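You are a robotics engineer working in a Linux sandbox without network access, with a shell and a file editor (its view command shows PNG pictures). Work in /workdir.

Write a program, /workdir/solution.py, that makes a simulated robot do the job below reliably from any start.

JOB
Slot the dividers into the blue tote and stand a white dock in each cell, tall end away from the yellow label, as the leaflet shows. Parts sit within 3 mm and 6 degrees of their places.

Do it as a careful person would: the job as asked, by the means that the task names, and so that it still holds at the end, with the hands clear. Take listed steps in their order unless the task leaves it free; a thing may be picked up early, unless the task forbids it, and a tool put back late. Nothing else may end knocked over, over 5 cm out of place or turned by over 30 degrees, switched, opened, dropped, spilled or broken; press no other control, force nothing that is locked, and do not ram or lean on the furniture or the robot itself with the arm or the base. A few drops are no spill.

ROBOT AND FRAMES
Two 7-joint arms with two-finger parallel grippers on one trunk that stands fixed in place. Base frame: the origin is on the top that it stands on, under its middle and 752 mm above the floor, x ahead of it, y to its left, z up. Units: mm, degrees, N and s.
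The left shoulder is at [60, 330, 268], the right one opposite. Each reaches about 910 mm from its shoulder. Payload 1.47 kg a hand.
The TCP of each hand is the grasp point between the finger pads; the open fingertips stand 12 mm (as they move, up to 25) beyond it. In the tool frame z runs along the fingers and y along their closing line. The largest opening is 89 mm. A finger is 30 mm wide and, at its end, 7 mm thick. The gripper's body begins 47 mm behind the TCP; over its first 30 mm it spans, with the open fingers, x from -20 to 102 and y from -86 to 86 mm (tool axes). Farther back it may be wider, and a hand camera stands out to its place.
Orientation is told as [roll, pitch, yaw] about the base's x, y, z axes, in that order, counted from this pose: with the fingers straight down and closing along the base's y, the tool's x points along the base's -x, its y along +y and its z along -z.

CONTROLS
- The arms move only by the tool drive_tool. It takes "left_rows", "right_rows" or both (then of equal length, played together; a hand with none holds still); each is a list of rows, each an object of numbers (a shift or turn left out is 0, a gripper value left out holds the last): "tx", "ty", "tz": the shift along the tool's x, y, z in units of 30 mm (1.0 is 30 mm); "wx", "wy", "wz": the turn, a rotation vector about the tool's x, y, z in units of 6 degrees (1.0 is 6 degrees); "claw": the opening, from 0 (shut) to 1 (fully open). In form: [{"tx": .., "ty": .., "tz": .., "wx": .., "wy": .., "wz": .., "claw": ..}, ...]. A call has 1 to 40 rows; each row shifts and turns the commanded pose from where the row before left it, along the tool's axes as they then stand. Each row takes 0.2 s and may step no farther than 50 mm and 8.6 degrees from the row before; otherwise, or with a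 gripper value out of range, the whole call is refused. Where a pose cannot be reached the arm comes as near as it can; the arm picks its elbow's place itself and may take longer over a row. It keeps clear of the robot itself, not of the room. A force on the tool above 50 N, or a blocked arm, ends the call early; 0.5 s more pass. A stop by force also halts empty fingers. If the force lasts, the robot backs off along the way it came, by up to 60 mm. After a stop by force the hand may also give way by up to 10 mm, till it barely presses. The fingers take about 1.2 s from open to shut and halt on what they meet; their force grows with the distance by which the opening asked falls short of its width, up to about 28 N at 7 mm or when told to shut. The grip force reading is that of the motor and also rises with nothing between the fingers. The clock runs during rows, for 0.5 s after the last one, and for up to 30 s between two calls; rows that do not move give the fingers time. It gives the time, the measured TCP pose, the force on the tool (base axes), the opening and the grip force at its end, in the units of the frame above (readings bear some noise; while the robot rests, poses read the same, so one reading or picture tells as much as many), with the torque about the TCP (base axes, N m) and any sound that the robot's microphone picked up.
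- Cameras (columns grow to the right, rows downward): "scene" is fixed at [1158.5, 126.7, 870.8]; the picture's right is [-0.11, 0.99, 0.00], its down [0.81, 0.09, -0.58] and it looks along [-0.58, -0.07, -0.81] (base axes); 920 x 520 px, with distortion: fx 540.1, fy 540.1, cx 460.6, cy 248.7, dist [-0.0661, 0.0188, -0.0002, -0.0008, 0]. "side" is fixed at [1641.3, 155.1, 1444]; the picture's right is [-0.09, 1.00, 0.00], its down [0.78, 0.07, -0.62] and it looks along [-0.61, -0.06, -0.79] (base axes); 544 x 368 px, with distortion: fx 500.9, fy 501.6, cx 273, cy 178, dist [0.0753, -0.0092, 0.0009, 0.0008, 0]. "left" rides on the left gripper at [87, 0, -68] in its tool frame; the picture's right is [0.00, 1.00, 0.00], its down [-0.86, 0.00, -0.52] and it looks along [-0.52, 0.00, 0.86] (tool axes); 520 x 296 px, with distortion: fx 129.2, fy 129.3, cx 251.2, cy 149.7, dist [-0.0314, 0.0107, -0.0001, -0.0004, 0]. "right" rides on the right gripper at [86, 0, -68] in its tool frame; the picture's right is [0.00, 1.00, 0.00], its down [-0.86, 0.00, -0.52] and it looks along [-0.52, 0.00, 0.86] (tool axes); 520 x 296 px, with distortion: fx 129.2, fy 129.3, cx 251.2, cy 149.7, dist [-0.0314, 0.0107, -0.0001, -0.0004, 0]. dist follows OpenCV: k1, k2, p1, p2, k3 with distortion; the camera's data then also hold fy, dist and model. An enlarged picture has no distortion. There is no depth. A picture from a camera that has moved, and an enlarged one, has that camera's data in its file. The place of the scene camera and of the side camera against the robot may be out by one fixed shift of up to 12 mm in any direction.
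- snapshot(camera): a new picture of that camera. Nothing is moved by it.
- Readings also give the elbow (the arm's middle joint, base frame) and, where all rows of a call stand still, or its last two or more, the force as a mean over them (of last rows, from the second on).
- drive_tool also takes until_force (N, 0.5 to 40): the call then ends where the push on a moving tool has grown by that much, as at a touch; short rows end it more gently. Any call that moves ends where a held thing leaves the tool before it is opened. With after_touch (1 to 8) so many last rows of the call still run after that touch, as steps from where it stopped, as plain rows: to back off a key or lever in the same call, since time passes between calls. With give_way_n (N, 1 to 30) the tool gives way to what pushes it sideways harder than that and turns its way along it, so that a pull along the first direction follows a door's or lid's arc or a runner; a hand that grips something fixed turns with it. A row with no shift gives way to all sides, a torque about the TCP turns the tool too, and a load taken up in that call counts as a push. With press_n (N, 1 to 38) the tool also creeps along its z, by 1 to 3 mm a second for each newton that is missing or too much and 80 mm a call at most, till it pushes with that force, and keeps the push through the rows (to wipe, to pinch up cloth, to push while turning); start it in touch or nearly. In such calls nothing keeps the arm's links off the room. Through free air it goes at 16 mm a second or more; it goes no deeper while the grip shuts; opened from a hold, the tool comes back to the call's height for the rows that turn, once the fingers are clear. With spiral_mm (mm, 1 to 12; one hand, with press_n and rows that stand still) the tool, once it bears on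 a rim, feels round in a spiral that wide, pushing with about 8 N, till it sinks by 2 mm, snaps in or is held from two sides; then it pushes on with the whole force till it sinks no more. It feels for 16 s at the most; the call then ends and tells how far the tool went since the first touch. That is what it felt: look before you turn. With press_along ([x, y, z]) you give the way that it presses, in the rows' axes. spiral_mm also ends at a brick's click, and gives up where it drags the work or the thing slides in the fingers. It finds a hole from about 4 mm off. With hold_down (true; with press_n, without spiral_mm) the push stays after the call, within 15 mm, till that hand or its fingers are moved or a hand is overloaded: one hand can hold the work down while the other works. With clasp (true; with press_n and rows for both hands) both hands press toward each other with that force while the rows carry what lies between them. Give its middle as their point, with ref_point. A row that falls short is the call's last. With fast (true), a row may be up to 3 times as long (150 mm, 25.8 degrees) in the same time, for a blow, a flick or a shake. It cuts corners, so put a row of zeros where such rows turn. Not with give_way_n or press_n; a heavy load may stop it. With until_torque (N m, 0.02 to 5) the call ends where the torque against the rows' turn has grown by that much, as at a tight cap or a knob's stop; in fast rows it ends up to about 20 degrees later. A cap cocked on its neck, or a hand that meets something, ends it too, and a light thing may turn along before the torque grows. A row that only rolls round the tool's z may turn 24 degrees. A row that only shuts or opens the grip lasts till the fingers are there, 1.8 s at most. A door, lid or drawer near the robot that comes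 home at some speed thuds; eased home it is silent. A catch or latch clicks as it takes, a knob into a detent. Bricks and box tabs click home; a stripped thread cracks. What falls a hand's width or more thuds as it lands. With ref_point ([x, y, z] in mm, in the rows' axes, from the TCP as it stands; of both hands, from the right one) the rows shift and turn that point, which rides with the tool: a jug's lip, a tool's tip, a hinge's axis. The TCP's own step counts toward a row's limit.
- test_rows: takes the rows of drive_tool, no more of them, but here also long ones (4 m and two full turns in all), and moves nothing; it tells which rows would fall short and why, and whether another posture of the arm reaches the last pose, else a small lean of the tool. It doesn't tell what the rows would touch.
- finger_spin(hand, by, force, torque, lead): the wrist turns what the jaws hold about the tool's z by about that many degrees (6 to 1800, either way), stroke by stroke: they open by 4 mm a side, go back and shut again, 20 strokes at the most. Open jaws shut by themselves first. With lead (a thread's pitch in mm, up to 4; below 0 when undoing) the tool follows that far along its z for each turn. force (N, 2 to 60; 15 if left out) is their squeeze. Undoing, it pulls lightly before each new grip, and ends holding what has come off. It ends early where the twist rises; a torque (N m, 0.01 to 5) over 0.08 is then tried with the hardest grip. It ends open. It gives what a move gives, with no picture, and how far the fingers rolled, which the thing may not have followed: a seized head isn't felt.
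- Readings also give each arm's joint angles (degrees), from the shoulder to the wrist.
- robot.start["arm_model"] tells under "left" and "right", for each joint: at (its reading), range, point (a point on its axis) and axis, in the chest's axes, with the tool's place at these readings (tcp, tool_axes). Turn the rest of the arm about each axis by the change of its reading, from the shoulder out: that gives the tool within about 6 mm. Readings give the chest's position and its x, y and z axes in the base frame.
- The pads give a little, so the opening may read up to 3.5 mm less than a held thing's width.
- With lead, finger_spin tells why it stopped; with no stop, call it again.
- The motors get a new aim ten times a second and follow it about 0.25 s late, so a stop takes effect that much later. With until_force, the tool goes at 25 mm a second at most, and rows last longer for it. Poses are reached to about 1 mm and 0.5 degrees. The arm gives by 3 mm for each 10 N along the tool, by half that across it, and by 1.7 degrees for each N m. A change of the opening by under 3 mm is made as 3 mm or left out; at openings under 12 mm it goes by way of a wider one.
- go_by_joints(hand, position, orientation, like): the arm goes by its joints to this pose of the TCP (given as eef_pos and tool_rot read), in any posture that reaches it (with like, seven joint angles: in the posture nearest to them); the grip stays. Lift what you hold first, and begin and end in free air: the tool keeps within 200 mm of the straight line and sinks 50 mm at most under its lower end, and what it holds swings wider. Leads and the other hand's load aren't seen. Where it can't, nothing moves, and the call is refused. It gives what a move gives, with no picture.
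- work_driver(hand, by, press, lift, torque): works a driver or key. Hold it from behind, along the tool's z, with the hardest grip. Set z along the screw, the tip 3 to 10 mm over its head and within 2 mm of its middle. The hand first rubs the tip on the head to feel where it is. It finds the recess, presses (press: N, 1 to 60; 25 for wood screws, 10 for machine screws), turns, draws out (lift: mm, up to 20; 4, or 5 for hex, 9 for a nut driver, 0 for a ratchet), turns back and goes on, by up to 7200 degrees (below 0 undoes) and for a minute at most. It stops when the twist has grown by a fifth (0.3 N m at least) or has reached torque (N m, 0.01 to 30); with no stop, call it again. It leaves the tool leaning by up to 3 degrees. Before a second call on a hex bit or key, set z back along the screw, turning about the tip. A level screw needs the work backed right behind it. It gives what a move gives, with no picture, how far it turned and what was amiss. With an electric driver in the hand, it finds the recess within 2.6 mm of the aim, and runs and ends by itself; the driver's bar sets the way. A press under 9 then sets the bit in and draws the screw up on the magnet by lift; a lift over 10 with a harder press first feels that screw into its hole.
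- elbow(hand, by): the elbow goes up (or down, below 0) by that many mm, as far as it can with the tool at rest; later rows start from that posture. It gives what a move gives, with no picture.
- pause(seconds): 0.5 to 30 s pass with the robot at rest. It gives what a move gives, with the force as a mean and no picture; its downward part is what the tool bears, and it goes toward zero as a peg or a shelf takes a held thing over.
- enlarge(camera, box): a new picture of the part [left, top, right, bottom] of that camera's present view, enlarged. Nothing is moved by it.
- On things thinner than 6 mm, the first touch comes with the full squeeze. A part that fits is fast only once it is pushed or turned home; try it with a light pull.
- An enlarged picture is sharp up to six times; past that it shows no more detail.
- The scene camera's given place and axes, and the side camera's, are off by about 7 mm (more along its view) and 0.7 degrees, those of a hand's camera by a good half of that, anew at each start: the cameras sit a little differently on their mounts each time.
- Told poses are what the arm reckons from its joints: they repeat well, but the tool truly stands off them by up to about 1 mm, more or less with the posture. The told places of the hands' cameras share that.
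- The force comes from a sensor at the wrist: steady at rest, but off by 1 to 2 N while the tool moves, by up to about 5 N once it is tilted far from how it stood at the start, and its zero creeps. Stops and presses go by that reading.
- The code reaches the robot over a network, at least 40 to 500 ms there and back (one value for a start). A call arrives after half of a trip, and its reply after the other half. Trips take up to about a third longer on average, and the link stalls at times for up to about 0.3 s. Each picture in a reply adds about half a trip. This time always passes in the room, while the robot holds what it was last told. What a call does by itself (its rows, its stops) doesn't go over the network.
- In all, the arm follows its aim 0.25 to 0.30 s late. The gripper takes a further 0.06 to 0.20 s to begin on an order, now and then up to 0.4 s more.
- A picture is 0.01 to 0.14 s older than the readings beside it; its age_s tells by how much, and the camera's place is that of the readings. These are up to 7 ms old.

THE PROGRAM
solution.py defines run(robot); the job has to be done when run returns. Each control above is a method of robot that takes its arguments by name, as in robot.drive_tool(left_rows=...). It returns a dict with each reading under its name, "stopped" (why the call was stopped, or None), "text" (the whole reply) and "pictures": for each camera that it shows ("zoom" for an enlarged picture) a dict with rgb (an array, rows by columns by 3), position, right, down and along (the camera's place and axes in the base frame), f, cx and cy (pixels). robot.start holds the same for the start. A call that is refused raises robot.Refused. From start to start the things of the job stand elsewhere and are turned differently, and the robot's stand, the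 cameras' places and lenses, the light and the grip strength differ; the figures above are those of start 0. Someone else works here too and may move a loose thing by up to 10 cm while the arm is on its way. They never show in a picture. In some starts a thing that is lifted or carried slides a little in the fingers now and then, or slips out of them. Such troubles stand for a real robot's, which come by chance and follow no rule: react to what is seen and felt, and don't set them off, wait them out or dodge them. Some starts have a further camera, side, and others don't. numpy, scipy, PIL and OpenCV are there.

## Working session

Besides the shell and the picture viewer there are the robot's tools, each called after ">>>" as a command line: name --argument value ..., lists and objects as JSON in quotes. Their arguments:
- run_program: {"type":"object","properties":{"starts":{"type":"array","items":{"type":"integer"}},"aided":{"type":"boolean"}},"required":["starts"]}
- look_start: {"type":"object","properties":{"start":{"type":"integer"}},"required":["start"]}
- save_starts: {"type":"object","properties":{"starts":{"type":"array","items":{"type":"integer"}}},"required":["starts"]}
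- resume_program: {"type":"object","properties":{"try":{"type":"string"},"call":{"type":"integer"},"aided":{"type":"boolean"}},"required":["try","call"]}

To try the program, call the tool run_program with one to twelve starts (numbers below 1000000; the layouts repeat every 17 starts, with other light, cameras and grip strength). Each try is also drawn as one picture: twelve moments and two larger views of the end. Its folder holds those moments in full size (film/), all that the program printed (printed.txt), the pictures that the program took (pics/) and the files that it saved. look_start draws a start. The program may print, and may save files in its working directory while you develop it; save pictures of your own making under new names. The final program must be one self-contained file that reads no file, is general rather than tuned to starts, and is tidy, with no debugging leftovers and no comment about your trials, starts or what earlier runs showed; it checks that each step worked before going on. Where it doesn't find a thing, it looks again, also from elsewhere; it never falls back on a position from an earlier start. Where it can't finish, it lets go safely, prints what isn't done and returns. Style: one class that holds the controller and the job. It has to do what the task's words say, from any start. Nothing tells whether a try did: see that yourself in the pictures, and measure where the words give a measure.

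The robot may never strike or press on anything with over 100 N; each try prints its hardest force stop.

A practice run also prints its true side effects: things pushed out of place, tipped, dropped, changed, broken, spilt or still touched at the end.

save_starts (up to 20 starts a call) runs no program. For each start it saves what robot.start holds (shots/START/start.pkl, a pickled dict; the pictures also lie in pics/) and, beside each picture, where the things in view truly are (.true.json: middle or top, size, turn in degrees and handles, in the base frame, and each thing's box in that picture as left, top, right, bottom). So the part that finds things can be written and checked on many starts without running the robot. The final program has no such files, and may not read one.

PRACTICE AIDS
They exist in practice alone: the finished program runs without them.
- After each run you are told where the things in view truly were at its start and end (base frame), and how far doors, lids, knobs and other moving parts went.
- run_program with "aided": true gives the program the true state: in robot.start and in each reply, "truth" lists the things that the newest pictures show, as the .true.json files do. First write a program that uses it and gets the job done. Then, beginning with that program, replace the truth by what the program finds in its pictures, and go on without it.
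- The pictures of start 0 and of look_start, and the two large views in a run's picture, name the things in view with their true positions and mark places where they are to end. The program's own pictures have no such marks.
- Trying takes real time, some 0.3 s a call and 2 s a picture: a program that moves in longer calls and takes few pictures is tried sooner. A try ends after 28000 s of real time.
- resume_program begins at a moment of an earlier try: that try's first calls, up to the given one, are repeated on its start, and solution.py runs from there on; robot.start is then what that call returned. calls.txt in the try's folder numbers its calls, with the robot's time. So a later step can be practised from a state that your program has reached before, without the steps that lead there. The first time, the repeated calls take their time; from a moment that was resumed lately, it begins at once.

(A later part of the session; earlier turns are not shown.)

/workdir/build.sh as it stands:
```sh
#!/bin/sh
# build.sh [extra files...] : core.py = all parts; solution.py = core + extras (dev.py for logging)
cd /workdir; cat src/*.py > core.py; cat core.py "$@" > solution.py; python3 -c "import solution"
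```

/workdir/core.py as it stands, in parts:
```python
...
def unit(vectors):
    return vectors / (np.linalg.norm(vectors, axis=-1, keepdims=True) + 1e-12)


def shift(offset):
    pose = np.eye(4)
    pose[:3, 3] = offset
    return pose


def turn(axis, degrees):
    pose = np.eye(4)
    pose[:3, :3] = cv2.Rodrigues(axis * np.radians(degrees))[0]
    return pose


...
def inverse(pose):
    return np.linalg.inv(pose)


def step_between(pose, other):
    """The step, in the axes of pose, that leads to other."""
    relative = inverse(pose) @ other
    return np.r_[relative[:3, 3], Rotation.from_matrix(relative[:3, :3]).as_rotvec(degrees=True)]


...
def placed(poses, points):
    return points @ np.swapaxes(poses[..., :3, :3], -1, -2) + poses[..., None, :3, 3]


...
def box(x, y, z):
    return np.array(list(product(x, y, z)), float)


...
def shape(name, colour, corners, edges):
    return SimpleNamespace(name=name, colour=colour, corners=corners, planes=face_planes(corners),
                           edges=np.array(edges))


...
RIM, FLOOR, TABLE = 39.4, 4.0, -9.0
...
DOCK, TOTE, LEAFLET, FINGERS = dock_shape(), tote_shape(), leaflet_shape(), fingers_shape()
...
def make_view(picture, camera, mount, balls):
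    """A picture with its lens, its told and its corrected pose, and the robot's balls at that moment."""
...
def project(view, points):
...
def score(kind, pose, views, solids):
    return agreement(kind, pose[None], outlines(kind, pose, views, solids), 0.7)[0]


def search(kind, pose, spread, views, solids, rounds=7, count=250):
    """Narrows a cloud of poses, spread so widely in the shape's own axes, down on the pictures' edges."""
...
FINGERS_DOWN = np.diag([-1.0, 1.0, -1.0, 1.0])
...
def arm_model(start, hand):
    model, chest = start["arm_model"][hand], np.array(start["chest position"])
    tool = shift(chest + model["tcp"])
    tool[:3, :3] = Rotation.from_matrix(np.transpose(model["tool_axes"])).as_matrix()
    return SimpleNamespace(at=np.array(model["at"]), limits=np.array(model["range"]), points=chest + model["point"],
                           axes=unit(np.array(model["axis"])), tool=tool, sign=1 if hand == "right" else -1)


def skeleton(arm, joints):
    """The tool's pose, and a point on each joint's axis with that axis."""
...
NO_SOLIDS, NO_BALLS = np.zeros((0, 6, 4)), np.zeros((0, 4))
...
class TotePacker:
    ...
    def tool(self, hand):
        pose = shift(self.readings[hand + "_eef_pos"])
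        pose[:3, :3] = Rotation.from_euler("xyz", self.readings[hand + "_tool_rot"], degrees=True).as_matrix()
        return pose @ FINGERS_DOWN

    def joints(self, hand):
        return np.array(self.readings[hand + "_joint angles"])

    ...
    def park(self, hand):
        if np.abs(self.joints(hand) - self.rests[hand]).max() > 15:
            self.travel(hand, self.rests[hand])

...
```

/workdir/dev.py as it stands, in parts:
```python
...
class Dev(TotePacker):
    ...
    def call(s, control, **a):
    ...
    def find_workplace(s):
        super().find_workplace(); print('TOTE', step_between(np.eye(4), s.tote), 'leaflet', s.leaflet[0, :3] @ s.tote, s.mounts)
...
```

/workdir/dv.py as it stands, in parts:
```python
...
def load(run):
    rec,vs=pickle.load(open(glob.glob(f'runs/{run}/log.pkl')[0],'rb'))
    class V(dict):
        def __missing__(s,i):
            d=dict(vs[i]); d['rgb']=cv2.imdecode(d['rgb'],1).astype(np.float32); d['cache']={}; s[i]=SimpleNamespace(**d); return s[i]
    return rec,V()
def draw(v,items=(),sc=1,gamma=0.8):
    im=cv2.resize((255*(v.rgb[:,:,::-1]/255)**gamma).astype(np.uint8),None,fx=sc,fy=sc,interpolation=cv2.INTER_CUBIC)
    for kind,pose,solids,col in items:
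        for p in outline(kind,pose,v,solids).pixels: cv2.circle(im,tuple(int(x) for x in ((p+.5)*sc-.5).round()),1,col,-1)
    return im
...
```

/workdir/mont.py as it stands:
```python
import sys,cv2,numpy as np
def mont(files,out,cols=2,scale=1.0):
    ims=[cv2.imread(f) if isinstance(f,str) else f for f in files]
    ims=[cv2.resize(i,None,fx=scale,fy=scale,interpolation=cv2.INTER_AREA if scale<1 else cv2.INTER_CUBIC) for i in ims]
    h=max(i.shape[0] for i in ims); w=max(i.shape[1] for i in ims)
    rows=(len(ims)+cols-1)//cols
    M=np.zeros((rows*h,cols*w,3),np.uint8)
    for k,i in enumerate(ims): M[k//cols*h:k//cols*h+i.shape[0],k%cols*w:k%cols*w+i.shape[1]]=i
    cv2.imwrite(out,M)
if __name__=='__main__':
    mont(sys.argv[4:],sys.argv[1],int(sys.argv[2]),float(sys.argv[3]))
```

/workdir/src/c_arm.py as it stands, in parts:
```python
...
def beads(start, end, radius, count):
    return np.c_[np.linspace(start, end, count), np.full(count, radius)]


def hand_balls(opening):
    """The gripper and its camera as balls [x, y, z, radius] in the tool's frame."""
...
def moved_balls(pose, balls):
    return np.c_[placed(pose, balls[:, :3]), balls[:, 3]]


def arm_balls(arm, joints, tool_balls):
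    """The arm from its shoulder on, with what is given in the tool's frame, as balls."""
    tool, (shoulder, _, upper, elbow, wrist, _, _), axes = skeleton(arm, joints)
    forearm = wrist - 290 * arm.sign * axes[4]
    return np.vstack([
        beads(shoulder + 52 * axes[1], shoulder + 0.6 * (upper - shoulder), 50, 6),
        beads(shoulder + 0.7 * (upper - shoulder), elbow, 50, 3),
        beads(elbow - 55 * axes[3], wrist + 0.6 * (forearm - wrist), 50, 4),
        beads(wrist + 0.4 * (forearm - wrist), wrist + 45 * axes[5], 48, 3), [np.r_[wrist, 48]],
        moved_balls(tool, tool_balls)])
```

>>> run_program --starts '[0]' --aided true

```text
start 0: the program crashed; ended at 150 s after 54 calls; force stops 0; side effects: none; picture: runs/012_start0/film.png
truly, at the start (base frame, mm): long divider middle [318.0, 38.0, 24.0], turned 38.0 degrees; long divider middle [295.0, 68.0, 24.0], turned 38.0 degrees; long divider middle [271.0, 98.0, 24.0], turned 38.0 degrees; cross divider middle [695.0, 335.0, 24.0], turned 38.0 degrees; cross divider middle [671.0, 365.0, 24.0], turned 38.0 degrees; white charging dock middle [472.0, -39.0, 31.0], turned 43.0 degrees; white charging dock middle [410.0, -89.0, 31.0], turned 38.0 degrees; white charging dock middle [353.0, -134.0, 31.0], turned 42.0 degrees; white charging dock middle [417.0, 30.0, 31.0], turned 42.0 degrees; white charging dock middle [357.0, -18.0, 31.0], turned 40.0 degrees; white charging dock middle [306.0, -55.0, 31.0], turned 34.0 degrees; white charging dock middle [788.0, 116.0, 27.0], turned -122.0 degrees; white charging dock middle [829.0, 196.0, 31.0], turned 180.0 degrees; white charging dock middle [893.0, 266.0, 31.0], turned 12.0 degrees; white charging dock middle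 [680.0, 237.0, 31.0], turned 42.0 degrees; white charging dock middle [739.0, 284.0, 31.0], turned 36.0 degrees
truly, at the end (base frame, mm): long divider middle [318.0, 38.0, 24.0], turned 38.0 degrees; long divider middle [295.0, 68.0, 24.0], turned 38.0 degrees; long divider middle [271.0, 98.0, 24.0], turned 38.0 degrees; cross divider middle [695.0, 335.0, 24.0], turned 38.0 degrees; cross divider middle [671.0, 365.0, 24.0], turned 38.0 degrees; white charging dock middle [472.0, -39.0, 31.0], turned 43.0 degrees; white charging dock middle [410.0, -89.0, 31.0], turned 38.0 degrees; white charging dock middle [353.0, -134.0, 31.0], turned 42.0 degrees; white charging dock middle [417.0, 30.0, 31.0], turned 42.0 degrees; white charging dock middle [357.0, -18.0, 31.0], turned 40.0 degrees; white charging dock middle [306.0, -55.0, 31.0], turned 34.0 degrees; white charging dock middle [788.0, 116.0, 27.0], turned -122.0 degrees; white charging dock middle [829.0, 196.0, 31.0], turned 180.0 degrees; white charging dock middle [893.0, 266.0, 31.0], turned 12.0 degrees; white charging dock middle [680.0, 237.0, 31.0], turned 42.0 degrees; white charging dock middle [739.0, 284.0, 31.0], turned 36.0 degrees
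Traceback (most recent call last):
  File "solution.py", line 1135, in run
    d.travel(h,q); ok=d.glide(h,shift(-170*Z)@p,pace=4.5,until_force=3)
    ~~~~~~~~^^^^^
  File "solution.py", line 666, in travel
    for joints in self.route(hand, goal):
                  ~~~~~~~~~~^^^^^^^^^^^^
  File "solution.py", line 653, in route
    needed = self.room(hand, [start, goal], balls, solids) - 0.7
             ~~~~~~~~~^^^^^^^^^^^^^^^^^^^^^^^^^^^^^^^^^^^^
  File "solution.py", line 640, in room
    balls = arm_balls(self.arms[hand], joints, tool_balls)
  File "solution.py", line 459, in arm_balls
    tool, (shoulder, _, upper, elbow, wrist, _, _), axes = skeleton(arm, joints)
                                                           ~~~~~~~~^^^^^^^^^^^^^
  File "solution.py", line 398, in skeleton
    for point, axis, angle in zip(arm.points, arm.axes, joints - arm.at):
                                                        ~~~~~~~^~~~~~~~
TypeError: unsupported operand type(s) for -: 'NoneType' and 'float'
```

```bash
cd /workdir && grep -E "PROBE|go_by" runs/012_start0/log.txt | cut -c1-170
```

```text
PROBE 0 -10 True [ -0.4 -10.2 149.5] None
PROBE 0 20 True [ -0.   19.8 149.7] None
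PROBE 0 75 False [ -0.   75.  167.9] stopped in row 36 (left hand): the force on the tool changed by as much as was asked; the commanded pose now lies on the row's line, 
PROBE 0 120 False [ -0.  119.7 235.2] stopped in row 21 (left hand): the force on the tool changed by as much as was asked; the commanded pose now lies on the row's line,
PROBE 0 145 False [  0.8 144.5 265. ] stopped in row 15 (left hand): the force on the tool changed by as much as was asked; the commanded pose now lies on the row's line,
PROBE 0 160 False [  0.7 159.9 256.5] stopped in row 16 (left hand): the force on the tool changed by as much as was asked; the commanded pose now lies on the row's line,
PROBE 0 175 False [  0.8 175.3 209.2] stopped in row 27 (left hand): the force on the tool changed by as much as was asked; the commanded pose now lies on the row's line,
PROBE 0 190 False [  0.7 189.6 205.9] stopped in row 28 (left hand): the force on the tool changed by as much as was asked; the commanded pose now lies on the row's line,
PROBE 0 205 True [ -0.1 205.3 149.4] None
PROBE 0 225 True [ -0.2 225.  149.6] None
```

```bash
cd /workdir && cat > x1.py <<'EOF'

def run(robot):
    sys.stdout = open('log.txt', 'w', buffering=1); d=Dev(robot); out=[]
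    d.find_workplace(); h='left'; a=d.arms[h]; Lf=d.tote@shift([17,208.5,TABLE])@turn(Z,5.4)
    top=placed(Lf,np.linspace([-209,149,264],[209,149,264],200))
    def gap(q):
        P=skeleton(a,q)[1]; return cdist(np.linspace(P[0],P[2],100),top).min()
    def go(q):
        pose=skeleton(a,q)[0]; ang=Rotation.from_matrix((pose@FINGERS_DOWN)[:3,:3]).as_euler('xyz',degrees=True)
        return d.call('go_by_joints',hand=h,position=pose[:3,3].tolist(),orientation=ang.tolist(),like=q.tolist())
    d.park(h)
    try:
      for b in (-50,-42,-34,-26,-18,-10,-2,6,14,22):
        Q=lambda j2: np.array([-b,j2,0,45,0,np.clip(120-j2,40,90)-10,0.])
        j2=20
        while gap(Q(j2+1))>92 and j2<90: j2+=1
        go(Q(25))
        while j2<95 and gap(Q(j2))>30:
            r=go(Q(j2)); k=[k for k in r if 'leant' in k]; q=d.joints(h); lag=d.tool(h)[2,3]-skeleton(a,Q(j2))[0][2,3]
            if k or r['stopped'] or lag>4: print('CONTACT',b,j2,q,'gap %.0f'%gap(q),'lag %.1f'%lag,k,r.get('hardest press of base, trunk or arm so far')); out.append(q); break
            j2+=1
        else: print('FREE',b,j2,gap(Q(j2)))
        go(Q(25))
    except Exception: traceback.print_exc(file=sys.stdout)
    pickle.dump(out,open('x.pkl','wb')); sys.stdout = sys.__stdout__
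EOF
./build.sh dev.py x1.py
```

```text
(no output)
```

>>> run_program --starts '[0]' --aided true

```text
start 0: the program ran to its end; ended at 296 s after 237 calls; force stops 0; side effects: none; picture: runs/013_start0/film.png
truly, at the start (base frame, mm): long divider middle [318.0, 38.0, 24.0], turned 38.0 degrees; long divider middle [295.0, 68.0, 24.0], turned 38.0 degrees; long divider middle [271.0, 98.0, 24.0], turned 38.0 degrees; cross divider middle [695.0, 335.0, 24.0], turned 38.0 degrees; cross divider middle [671.0, 365.0, 24.0], turned 38.0 degrees; white charging dock middle [472.0, -39.0, 31.0], turned 43.0 degrees; white charging dock middle [410.0, -89.0, 31.0], turned 38.0 degrees; white charging dock middle [353.0, -134.0, 31.0], turned 42.0 degrees; white charging dock middle [417.0, 30.0, 31.0], turned 42.0 degrees; white charging dock middle [357.0, -18.0, 31.0], turned 40.0 degrees; white charging dock middle [306.0, -55.0, 31.0], turned 34.0 degrees; white charging dock middle [788.0, 116.0, 27.0], turned -122.0 degrees; white charging dock middle [829.0, 196.0, 31.0], turned 180.0 degrees; white charging dock middle [893.0, 266.0, 31.0], turned 12.0 degrees; white charging dock middle [680.0, 237.0, 31.0], turned 42.0 degrees; white charging dock middle [739.0, 284.0, 31.0], turned 36.0 degrees
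truly, at the end (base frame, mm): long divider middle [318.0, 38.0, 24.0], turned 38.0 degrees; long divider middle [295.0, 68.0, 24.0], turned 38.0 degrees; long divider middle [271.0, 98.0, 24.0], turned 38.0 degrees; cross divider middle [695.0, 335.0, 24.0], turned 38.0 degrees; cross divider middle [671.0, 365.0, 24.0], turned 38.0 degrees; white charging dock middle [472.0, -39.0, 31.0], turned 43.0 degrees; white charging dock middle [410.0, -89.0, 31.0], turned 38.0 degrees; white charging dock middle [353.0, -134.0, 31.0], turned 42.0 degrees; white charging dock middle [417.0, 30.0, 31.0], turned 42.0 degrees; white charging dock middle [357.0, -18.0, 31.0], turned 40.0 degrees; white charging dock middle [306.0, -55.0, 31.0], turned 34.0 degrees; white charging dock middle [788.0, 116.0, 27.0], turned -122.0 degrees; white charging dock middle [829.0, 196.0, 31.0], turned 180.0 degrees; white charging dock middle [896.0, 271.0, 31.0], turned 14.0 degrees; white charging dock middle [680.0, 237.0, 31.0], turned 42.0 degrees; white charging dock middle [739.0, 284.0, 31.0], turned 36.0 degrees
```

```bash
cd /workdir && tail -n +10 runs/013_start0/log.txt | cut -c1-200
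```

```text
CONTACT -50 74 [49.6 74.   1.  44.9 -1.8 36.1  1. ] gap 65 lag 0.1 ['the left upper arm leant on something, up to 6 N'] None
CONTACT -42 83 [41.3 83.7  1.6 41.8 -2.4 33.6  0.8] gap 41 lag 7.0 [] None
CONTACT -34 76 [33.2 75.8  1.6 45.4 -2.1 33.8  0.7] gap 41 lag 0.2 ['the left upper arm leant on something, up to 7 N'] None
CONTACT -26 72 [25.5 71.9  1.1 45.1 -1.3 38.   0.5] gap 46 lag 0.2 ['the left upper arm leant on something, up to 5 N'] None
CONTACT -18 72 [17.8 71.6  0.3 45.6 -0.2 37.5  0. ] gap 48 lag 1.7 ['the left upper arm leant on something, up to 11 N'] None
CONTACT -10 73 [10.4 72.6 -0.8 45.3  0.9 36.9 -0.3] gap 49 lag 3.1 ['the left upper arm leant on something, up to 7 N'] None
CONTACT -2 70 [ 2.8 69.8 -1.8 45.3  2.2 39.8 -0.7] gap 60 lag 1.1 ['the left upper arm leant on something, up to 6 N'] None
CONTACT 6 63 [-4.7 62.9 -3.1 45.2  3.7 47.  -1.5] gap 81 lag -0.5 ['the left upper arm leant on something, up to 12 N'] None
CONTACT 14 62 [-13.8  62.   -0.6  45.1   0.8  47.8  -0.4] gap 92 lag 0.7 ['the left upper arm leant on something, up to 42 N'] 38 N
  stop 236 go_by_joints stopped (left hand): the arm was blocked (upper arm on somet
  like off 236 [-22.  68.   0.  45.   0.  42.   0.] [ 1.3 -8.3 -3.1 -1.6  3.4 10.2 -1.3]
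CONTACT 22 68 [-20.7  59.7  -3.1  43.4   3.4  52.2  -1.3] gap 103 lag 100.9 ['the left upper arm leant on something, up to 55 N'] 53 N
```

```bash
cd /workdir && ls runs/013_start0/film; python3 - <<'EOF'
import cv2,glob,numpy as np
from mont import mont
o=[]
for r in ('013','010'):
    f=sorted(glob.glob(f'runs/{r}_start0/film/*.png')); I=[cv2.imread(x) for x in f]; I=[i for i in I if i.shape==I[0].shape]
    a,b=I[0],I[11 if len(I)>11 else -1]; h,w=a.shape[:2]
    o.append(np.dstack([a[...,1],a[...,1],b[...,1]])[:int(h*.65),int(w*.5):])
mont(o,'v/a.png',2,1.3)
EOF
```

```text
00_0s.png
01_15s.png
02_44s.png
03_60s.png
04_82s.png
05_97s.png
06_122s.png
07_144s.png
08_179s.png
09_210s.png
10_259s.png
11_296s.png
```

View /workdir/v/a.png

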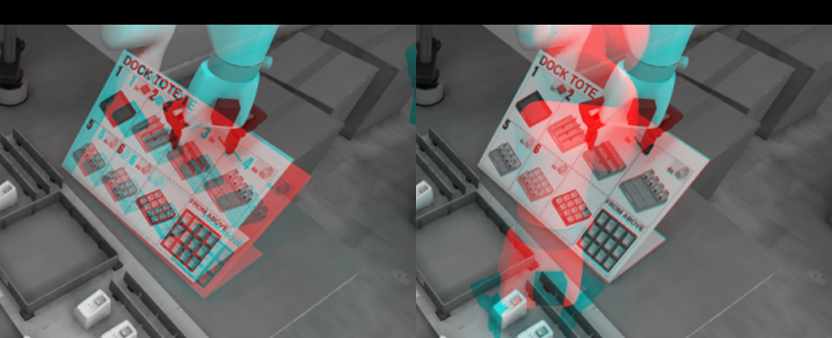

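```bash
cd /workdir && python3 - <<'EOF'
from dv import *
s0=pickle.load(open('shots/0/start.pkl','rb')); a=arm_model(s0,'left'); F=shift([545.4,136.1,6.7])@turn(Z,38.1)
O=pickle.load(open('runs/011_start0/x.pkl','rb'))
V=[make_view(p,'right',[3.9,1.4,-3.5,0,-.1,-.3],NO_BALLS) for r,p in O]
Lf=search(LEAFLET,F@shift([14,208.5,TABLE])@turn(Z,5.4),[6,4,1,.3,.2,1],V,NO_SOLIDS); print(step_between(F,Lf))
f=sorted(glob.glob('runs/013_start0/film/*.png')); R=[]
for x in f:
    im=cv2.imread(x)[:,:,::-1]; k=920/im.shape[1]; im=cv2.resize(im,None,fx=k,fy=k)[-520:]
    v=make_view(dict(s0['pictures']['scene'],rgb=im),'scene',[-15.4,-10.8,33.7,.1,-.3,0],NO_BALLS)
    P=max((search(LEAFLET,Lf@shift(d*X),[15,8,1,.3,.2,2],[v],NO_SOLIDS,10) for d in (0,20,40)),key=lambda p:score(LEAFLET,p,[v],NO_SOLIDS)); R.append(P); print(x[-11:],step_between(R[0],P))
def rel(q,Lf):
    _,P,A=skeleton(a,q); z=unit(P[2]-P[0]); y=A[1]; x=np.cross(y,z)
    top=(placed(Lf,np.linspace([-209,149,264],[209,149,264],419))-P[0])@np.c_[x,y,z]
    d=np.hypot(top[:,0],top[:,1]); print(q[:2],'corner',top[0],'nearest',top[d.argmin()],'%.0f'%d.min(),'dir',unit(top[1]-top[0])*10)
Q=pickle.load(open('runs/013_start0/x.pkl','rb'))
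rel(np.array(O[0][0]['left_joint angles']),Lf); rel(Q[0],Lf); print()
for q in Q[1:]: rel(q,Lf@inverse(R[0])@R[-1])
EOF
```

```text
[ 13.2 196.5  -8.   -0.7   0.1   4.4]
m/00_0s.png [-0.  0.  0.  0. -0. -0.]
/01_15s.png [ 0.9 -3.4  3.8  0.5  0.1 -0.6]
/02_44s.png [-0.5 -1.7  2.2  1.2  0.4 -1. ]
/03_60s.png [-0.9 -1.   2.5  1.4  0.5 -1.1]
/04_82s.png [ 1.5 -1.5  2.2  1.2  0.1 -0.5]
/05_97s.png [ 4.4  0.   0.8  0.9  0.3 -0.6]
06_122s.png [27.4 -8.4  7.   1.7 -0.5 -5. ]
07_144s.png [24.1 -4.9  3.6  0.7  0.5 -4.2]
08_179s.png [ 29.2 -11.3   3.6  -0.5   0.   -3.1]
09_210s.png [28.2 -7.7  7.8 -0.3 -0.2 -5.9]
10_259s.png [27.6  5.6  6.3 -0.1  0.  -1.7]
11_296s.png [ 39.6 -10.5   2.4   2.   -0.5  -3.3]
[ 6.6 58.9] corner [ 69.8 -45.5 103.1] nearest [ 74.9 -34.2 111.5] 82 dir [3.4 7.6 5.6]
[49.6 74. ] corner [ 39.9  51.5 115.5] nearest [ 39.9  51.5 115.5] 65 dir [-0.1 10.  -0.4]

[41.3 83.7] corner [ 16.   78.6 140. ] nearest [ 16.   78.6 140. ] 80 dir [0.1 9.9 1.7]
[33.2 75.8] corner [ 37.5  58.  145.9] nearest [ 37.5  58.  145.9] 69 dir [0.7 9.5 3. ]
[25.5 71.9] corner [ 49.3  37.3 149.1] nearest [ 49.3  37.3 149.1] 62 dir [1.3 9.  4.1]
[17.8 71.6] corner [ 51.2  15.9 152.2] nearest [ 51.2  15.9 152.2] 54 dir [1.7 8.4 5.2]
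[10.4 72.6] corner [ 48.8  -4.9 153.7] nearest [ 48.8  -4.9 153.7] 49 dir [1.9 7.6 6.2]
[ 2.8 69.8] corner [ 55.5 -26.2 149.2] nearest [ 57.3 -21.5 154.1] 61 dir [2.5 6.7 7. ]
[-4.7 62.9] corner [ 70.8 -46.8 137.2] nearest [ 70.8 -46.8 137.2] 85 dir [3.7 5.6 7.4]
[-13.8  62. ] corner [ 68.6 -70.6 127.8] nearest [ 70.3 -68.9 131. ] 98 dir [4.2 4.3 8. ]
[-20.7  59.7] corner [ 68.9 -87.5 116.7] nearest [ 68.9 -87.5 116.7] 111 dir [4.7 3.2 8.2]
```

```bash
cd /workdir
python3 - <<'EOF'
s=open('src/c_arm.py').read()
a=s.index('def arm_balls')
s=s[:a]+'''def arm_balls(arm, joints, tool_balls):
    """The arm from its shoulder on, with what is given in the tool's frame, as balls."""
    tool, (shoulder, _, upper, elbow, wrist, _, _), axes = skeleton(arm, joints)
    _, inward, along, elbow_in, forearm, wrist_in, _ = arm.sign * axes
    housing = shoulder + box((-40, 40), (-25, 15, 55, 100), (-20, 35, 80, 120)) @ [np.cross(inward, along), inward, along]
    return np.vstack([
        np.c_[housing, np.full(len(housing), 33)], beads(shoulder + 150 * along, upper - 20 * along, 52, 5),
        beads(elbow, elbow - 75 * elbow_in, 60, 3), beads(wrist - 300 * forearm, wrist, 55, 8),
        beads(wrist - 90 * forearm - 45 * wrist_in, wrist - 55 * wrist_in, 50, 3), moved_balls(tool, tool_balls)])


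'''
open('src/c_arm.py','w').write(s)
EOF
./build.sh dev.py; rm v/a.png; python3 - <<'EOF'
from dv import *
O=pickle.load(open('runs/011_start0/x.pkl','rb')); s0=pickle.load(open('shots/0/start.pkl','rb')); st,P,Zs=pickle.load(open('runs/010_start0/x.pkl','rb'))
a=arm_model(s0,'left'); F=shift([545.4,136.1,6.7])@turn(Z,38.1)
M={'scene':[-15.4,-10.8,33.7,.1,-.3,0],'right':[3.9,1.4,-3.5,0,-.1,-.3],'left':[2.2,2.8,-6.7,.1,0,-.1],'side':[1.2,-14.6,22.4,-.2,-.1,.6]}
B=arm_balls(a,np.array(st['left_joint angles']),hand_balls(88.9)); ims=[]
def ray(v,px): return v.pose[:3,:3]@np.r_[cv2.undistortPoints(np.array([[px]],float),np.array([[v.focal[0],0,v.centre[0]],[0,v.focal[1],v.centre[1]],[0,0,1]]),np.array(v.dist))[0,0],1]
v=make_view(s0['pictures']['scene'],'scene',M['scene'],NO_BALLS); feet=[]
for px in ((321,300),(2,443),(745,113),(640,45)):
    r=ray(v,px); p=v.pose[:3,3]+r*(-752-v.pose[2,3])/r[2]; feet.append(p); print(placed(inverse(F),p[None]))
for c,p in (('side',Zs[0]),('right',O[0][1]),('right',O[4][1]),('side',P['side']),('right',P['right']),('scene',P['scene'])):
    v=make_view(p,c,M[c],NO_BALLS); sc=560/v.rgb.shape[1]; im=draw(v,[],sc); m=np.zeros(im.shape[:2],np.uint8)
    for b in B:
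        d=np.linalg.norm(b[:3]-v.pose[:3,3]); cv2.circle(m,tuple(int(x) for x in project(v,b[:3])*sc),int(b[3]*v.focal[0]/d*sc),255,-1)
    cv2.drawContours(im,cv2.findContours(m,cv2.RETR_LIST,cv2.CHAIN_APPROX_NONE)[0],-1,(0,0,255),1)
    for z in range(0,2200,100): cv2.circle(im,tuple(int(x) for x in project(v,feet[0]+z*Z)*sc),2,(0,255,0),-1)
    ims.append(im[:320])
mont(ims,'v/a.png',3,1)
EOF
```

```text
[[-602.4 -313.  -758.7]]
[[ -644.  -1344.4  -758.7]]
[[-507.3 1708.1 -758.7]]
[[-1147.8  1653.4  -758.7]]
```

View /workdir/v/a.png

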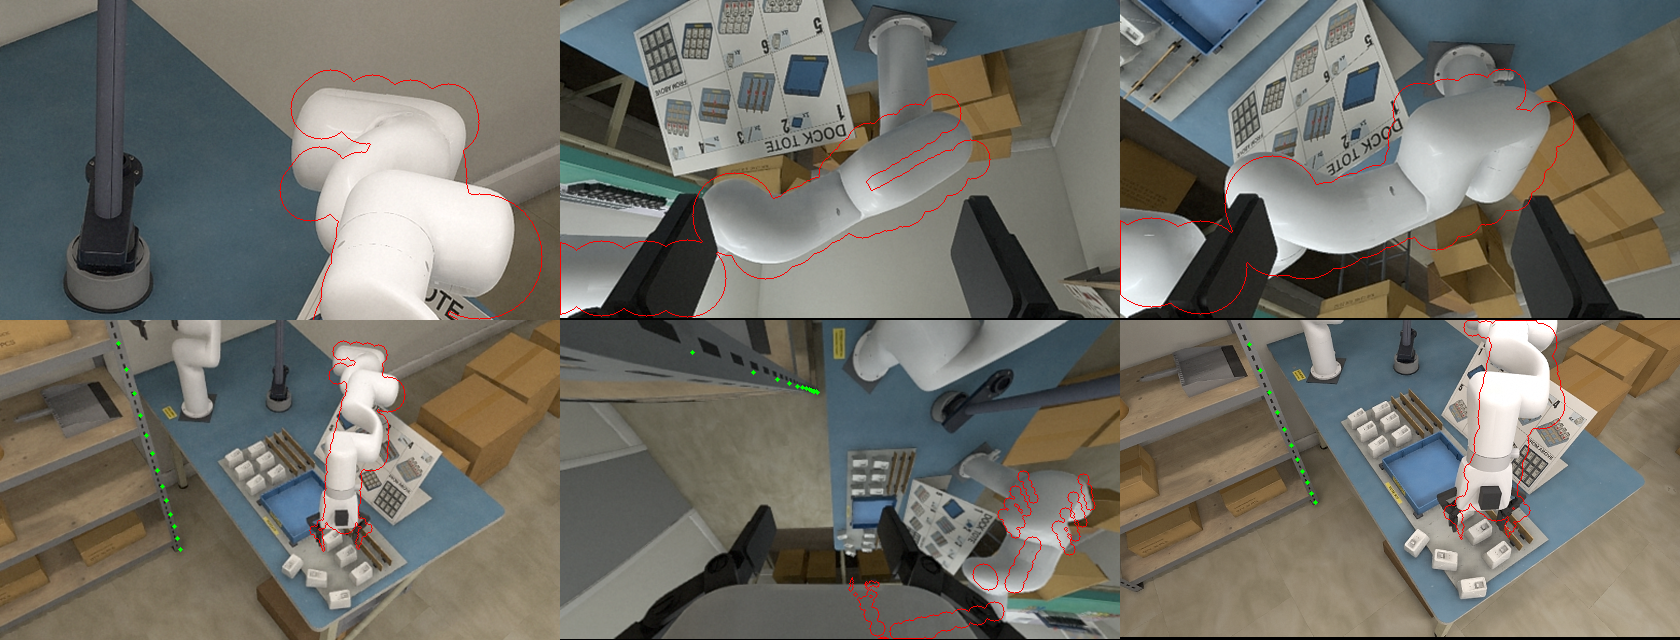

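```bash
cd /workdir && ls && cat build.sh && wc -l src/*.py dev.py && cat src/a_geom.py
```

```text
base0.py
build.sh
cal0.py
cal3.npy
cal8.pkl
core.py
dev.py
dv.py
kin0.py
layouts.pkl
lib0.py
lm.py
m1.py
m2.py
m3.py
mont.py
pics
runs
shots
solution.py
src
start0
t1.py
t2.py
t3.py
t4.py
t5.py
t6.py
tt.py
v
vis0.py
x1.py
#!/bin/sh
# build.sh [extra files...] : core.py = all parts; solution.py = core + extras (dev.py for logging)
cd /workdir; cat src/*.py > core.py; cat core.py "$@" > solution.py; python3 -c "import solution"
  189 src/a_geom.py
  191 src/b_vision.py
   87 src/c_arm.py
   47 src/d_grasps.py
  276 src/e_job.py
  276 src/f_job.py
   61 dev.py
 1127 total
"""Fills the blue tote with its dividers and docks, in the order of the leaflet.

Lengths are in mm and angles in degrees; a pose is a 4 x 4 matrix. The tote's frame has its origin on the
mat under the tote's middle, y pointing away from the yellow label and z up.
"""
from contextlib import suppress
from itertools import chain, combinations, groupby, product
from types import SimpleNamespace

import cv2
import numpy as np
from scipy.ndimage import gaussian_filter1d, map_coordinates
from scipy.spatial.distance import cdist
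from scipy.spatial.transform import Rotation

X, Y, Z = np.eye(3)


# ---------------------------------------------------------------- poses

def unit(vectors):
    return vectors / (np.linalg.norm(vectors, axis=-1, keepdims=True) + 1e-12)


def shift(offset):
    pose = np.eye(4)
    pose[:3, 3] = offset
    return pose


def turn(axis, degrees):
    pose = np.eye(4)
    pose[:3, :3] = cv2.Rodrigues(axis * np.radians(degrees))[0]
    return pose


def motion(steps):
    """The pose, or poses, for steps of [x, y, z, rotation vector]."""
    steps = np.asarray(steps, float)
    poses = np.tile(np.eye(4), steps.shape[:-1] + (1, 1))
    poses[..., :3, :3] = Rotation.from_rotvec(steps[..., 3:], degrees=True).as_matrix()
    poses[..., :3, 3] = steps[..., :3]
    return poses


def inverse(pose):
    return np.linalg.inv(pose)


def step_between(pose, other):
    """The step, in the axes of pose, that leads to other."""
    relative = inverse(pose) @ other
    return np.r_[relative[:3, 3], Rotation.from_matrix(relative[:3, :3]).as_rotvec(degrees=True)]


def apart(pose, other):
    """The distance and the angle between two poses."""
    step = step_between(pose, other)
    return np.linalg.norm(step[:3]), np.linalg.norm(step[3:])


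def placed(poses, points):
    return points @ np.swapaxes(poses[..., :3, :3], -1, -2) + poses[..., None, :3, 3]


def upward(direction):
    """The least turn that makes a direction point up."""
    axis = np.cross(direction, Z)
    return turn(unit(axis) if axis.any() else X, np.degrees(np.arccos(np.clip(direction[2], -1, 1))))


# ---------------------------------------------------------------- shapes

def box(x, y, z):
    return np.array(list(product(x, y, z)), float)


def face_planes(corners):
    """The planes [normal, offset] of a solid whose eight corners are ordered as box orders them."""
    planes = []
    for axis, side in product(range(3), range(2)):
        face = corners.reshape(2, 2, 2, 3).take(side, axis).reshape(4, 3)
        normal = unit(np.cross(face[3] - face[0], face[2] - face[1]))
        normal *= np.sign(normal @ (face.mean(0) - corners.mean(0)))
        planes.append(np.r_[normal, -normal @ face.mean(0)])
    return np.array(planes)


def edge(start, end, spacing, normal, outward, other_normal=0 * Z, other_outward=0 * Z):
    """Samples of an edge: point, direction and, for both its faces, the normal and the way off that face."""
    start, end = np.array(start, float), np.array(end, float)
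    points = np.linspace(start, end, max(2, round(np.linalg.norm(end - start) / spacing) + 1))
    return [[point, unit(end - start), normal, outward, other_normal, other_outward] for point in points]


def solid_edges(corners, spacing, trim):
    """Samples of the twelve edges of a solid, kept trim away from its rounded corners."""
    normals, samples = face_planes(corners)[:, :3], []
    for (first, second), i, j in product(combinations(range(3), 2), range(2), range(2)):
        start, end = corners.reshape(2, 2, 2, 3).take(j, second).take(i, first)
        inset = unit(end - start) * min(trim, 0.4 * np.linalg.norm(end - start))
        a, b = normals[2 * first + i], normals[2 * second + j]
        samples += edge(start + inset, end - inset, spacing, a, unit(b - a * (a @ b)), b, unit(a - b * (a @ b)))
    return samples


def shape(name, colour, corners, edges):
    return SimpleNamespace(name=name, colour=colour, corners=corners, planes=face_planes(corners),
                           edges=np.array(edges))


def dock_shape():
    """A tapered block about its middle, with a pocket in its sloping top at the tall end, +y."""
    corners = np.array([[side * x, y, z] for side in (-1, 1) for x, y, z in
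                        ((22, -33, -23), (16, -28.3, 14.6), (22, 33, -23), (16, 30.2, 23))])
    edges = [sample for sample in solid_edges(corners, 4, 5) if abs(sample[1][2]) < 0.5]
    for x, y, z in corners[1::2]:
        side, end = np.sign(x) * X, np.sign(y) * Y
        edges += edge(20.3 * side + 31.5 * end - 18 * Z, [x, y, z - 3] - side - end, 8,
                      side + 0.15 * Z, end, end + 0.1 * Z, side)
    edges += edge((-6.2, 6, 18.5), (-6.2, 20, 21), 2.5, Z, X) + edge((9.4, 6, 18.5), (9.4, 20, 21), 2.5, Z, -X)
    edges += edge((-3.5, 3, 18), (7, 3, 18), 2.5, Z, Y) + edge((-3.5, 23.2, 21.6), (7, 23.2, 21.6), 2.5, Z, -Y)
    return shape("dock", "white", corners, edges)


def divider_shape(name, length, notches, notch_side):
    """A strip about its middle, x along it and z toward the edge that ends on top."""
    corners = box((-length / 2, length / 2), (-1.2, 1.2), (-17, 17))
    edges = solid_edges(corners, 5, 3)
    for x, side, face in product(notches, (-1, 1), (-1, 1)):
        foot = (x + 1.8 * side) * X + 1.2 * face * Y
        edges += edge(foot + 2 * notch_side * Z, foot + 14 * notch_side * Z, 3, face * Y, -side * X)
    return shape(name, "tan", corners, edges)


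def tote_shape():
    """The tote, known by the outer and the inner edge of its rim."""
    edges = []
    for out, along, half in ((X, Y, 105.1), (-X, Y, 105.1), (Y, X, 112.3), (-Y, X, 112.3)):
        outer, inner = half * out + RIM * Z, (half - 3.45) * out + (RIM - 1.2) * Z
        edges += edge(outer - 94 * along, outer + 94 * along, 6, Z, out)
        edges += edge(inner - 94 * along, inner + 94 * along, 6, -out - 0.15 * Z, -out - Z)
    return shape("tote", "blue", box((-105.1, 105.1), (-112.3, 112.3), (0, RIM)), edges)


def leaflet_shape():
    """The leaning board about the middle of its foot."""
    corners = placed(turn(X, -29.5), box((-209, 209), (0, 3), (0, 303)))
    return shape("leaflet", "white", corners, solid_edges(corners, 12, 5))


def fingers_shape():
    """The wide open fingers in the tool's frame, by the edges that the hand's camera sees."""
    edges = []
    for side in (-1, 1):
        edges += edge((-10, 44.45 * side, 11), (10, 44.45 * side, 11), 2, -side * Y, Z)
        edges += edge((-14.4, 44.45 * side, 5), (-14.4, 44.45 * side, -24), 2, -side * Y, -X)
        edges += edge((14, 47.5 * side, 12.1), (14, 50 * side, 12.1), 0.5, X, Z)
        edges += edge((15, 52.2 * side, 7), (15, 52.2 * side, -1), 1, X, side * Y)
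    return shape("fingers", "black", box((-15, 15), (-52, 52), (-30, 12)), edges)


RIM, FLOOR, TABLE = 39.4, 4.0, -9.0
COLUMN, ROW = 51.4, 73.4
DOCK, TOTE, LEAFLET, FINGERS = dock_shape(), tote_shape(), leaflet_shape(), fingers_shape()
LONG = divider_shape("long divider", 216.6, (-ROW / 2, ROW / 2), 1)
CROSS = divider_shape("cross divider", 202.0, (-COLUMN, 0, COLUMN), -1)
LEAFLET_STAND = box((-209, 209), (90, 200), (0, 150))
GROUND = [box((-2000, 2000), (-2000, 2000), (-60, TABLE)), box((-358, 358), (-140, 155), (-60, 0)),
          box((-105, 105), (-112, 112), (-60, FLOOR))]
GROUND += [box((101.6 * side, 105.1 * side), (-112.3, 112.3), (0, RIM)) for side in (-1, 1)]
GROUND += [box((-105.1, 105.1), (108.9 * side, 112.3 * side), (0, RIM)) for side in (-1, 1)]
PLACES = [(LONG, shift([column * COLUMN, 0, FLOOR + 17]) @ turn(Z, 90)) for column in (1, 0, -1)]
PLACES += [(CROSS, shift([0, row * ROW, FLOOR + 17])) for row in (0.5, -0.5)]
PLACES += [(DOCK, shift([column * COLUMN, row * ROW, FLOOR + 23.5]))
           for row, column in product((1, 0, -1), (-1.5, -0.5, 0.5, 1.5))]


def resting(kind, face):
    """The pose in which a shape lies on that face, on the plane z = 0."""
    return shift(-kind.planes[face, 3] * Z) @ upward(-kind.planes[face, :3])


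def clearances(balls, solids):
    """The gap between each ball [x, y, z, radius] and each solid, given by its six planes."""
    heights = np.einsum("bi,spi->bsp", balls[:, :3], solids[..., :3]) + solids[..., 3]
    return np.linalg.norm(np.maximum(heights, 0), axis=2) + np.minimum(heights.max(2), 0) - balls[:, 3:]
```

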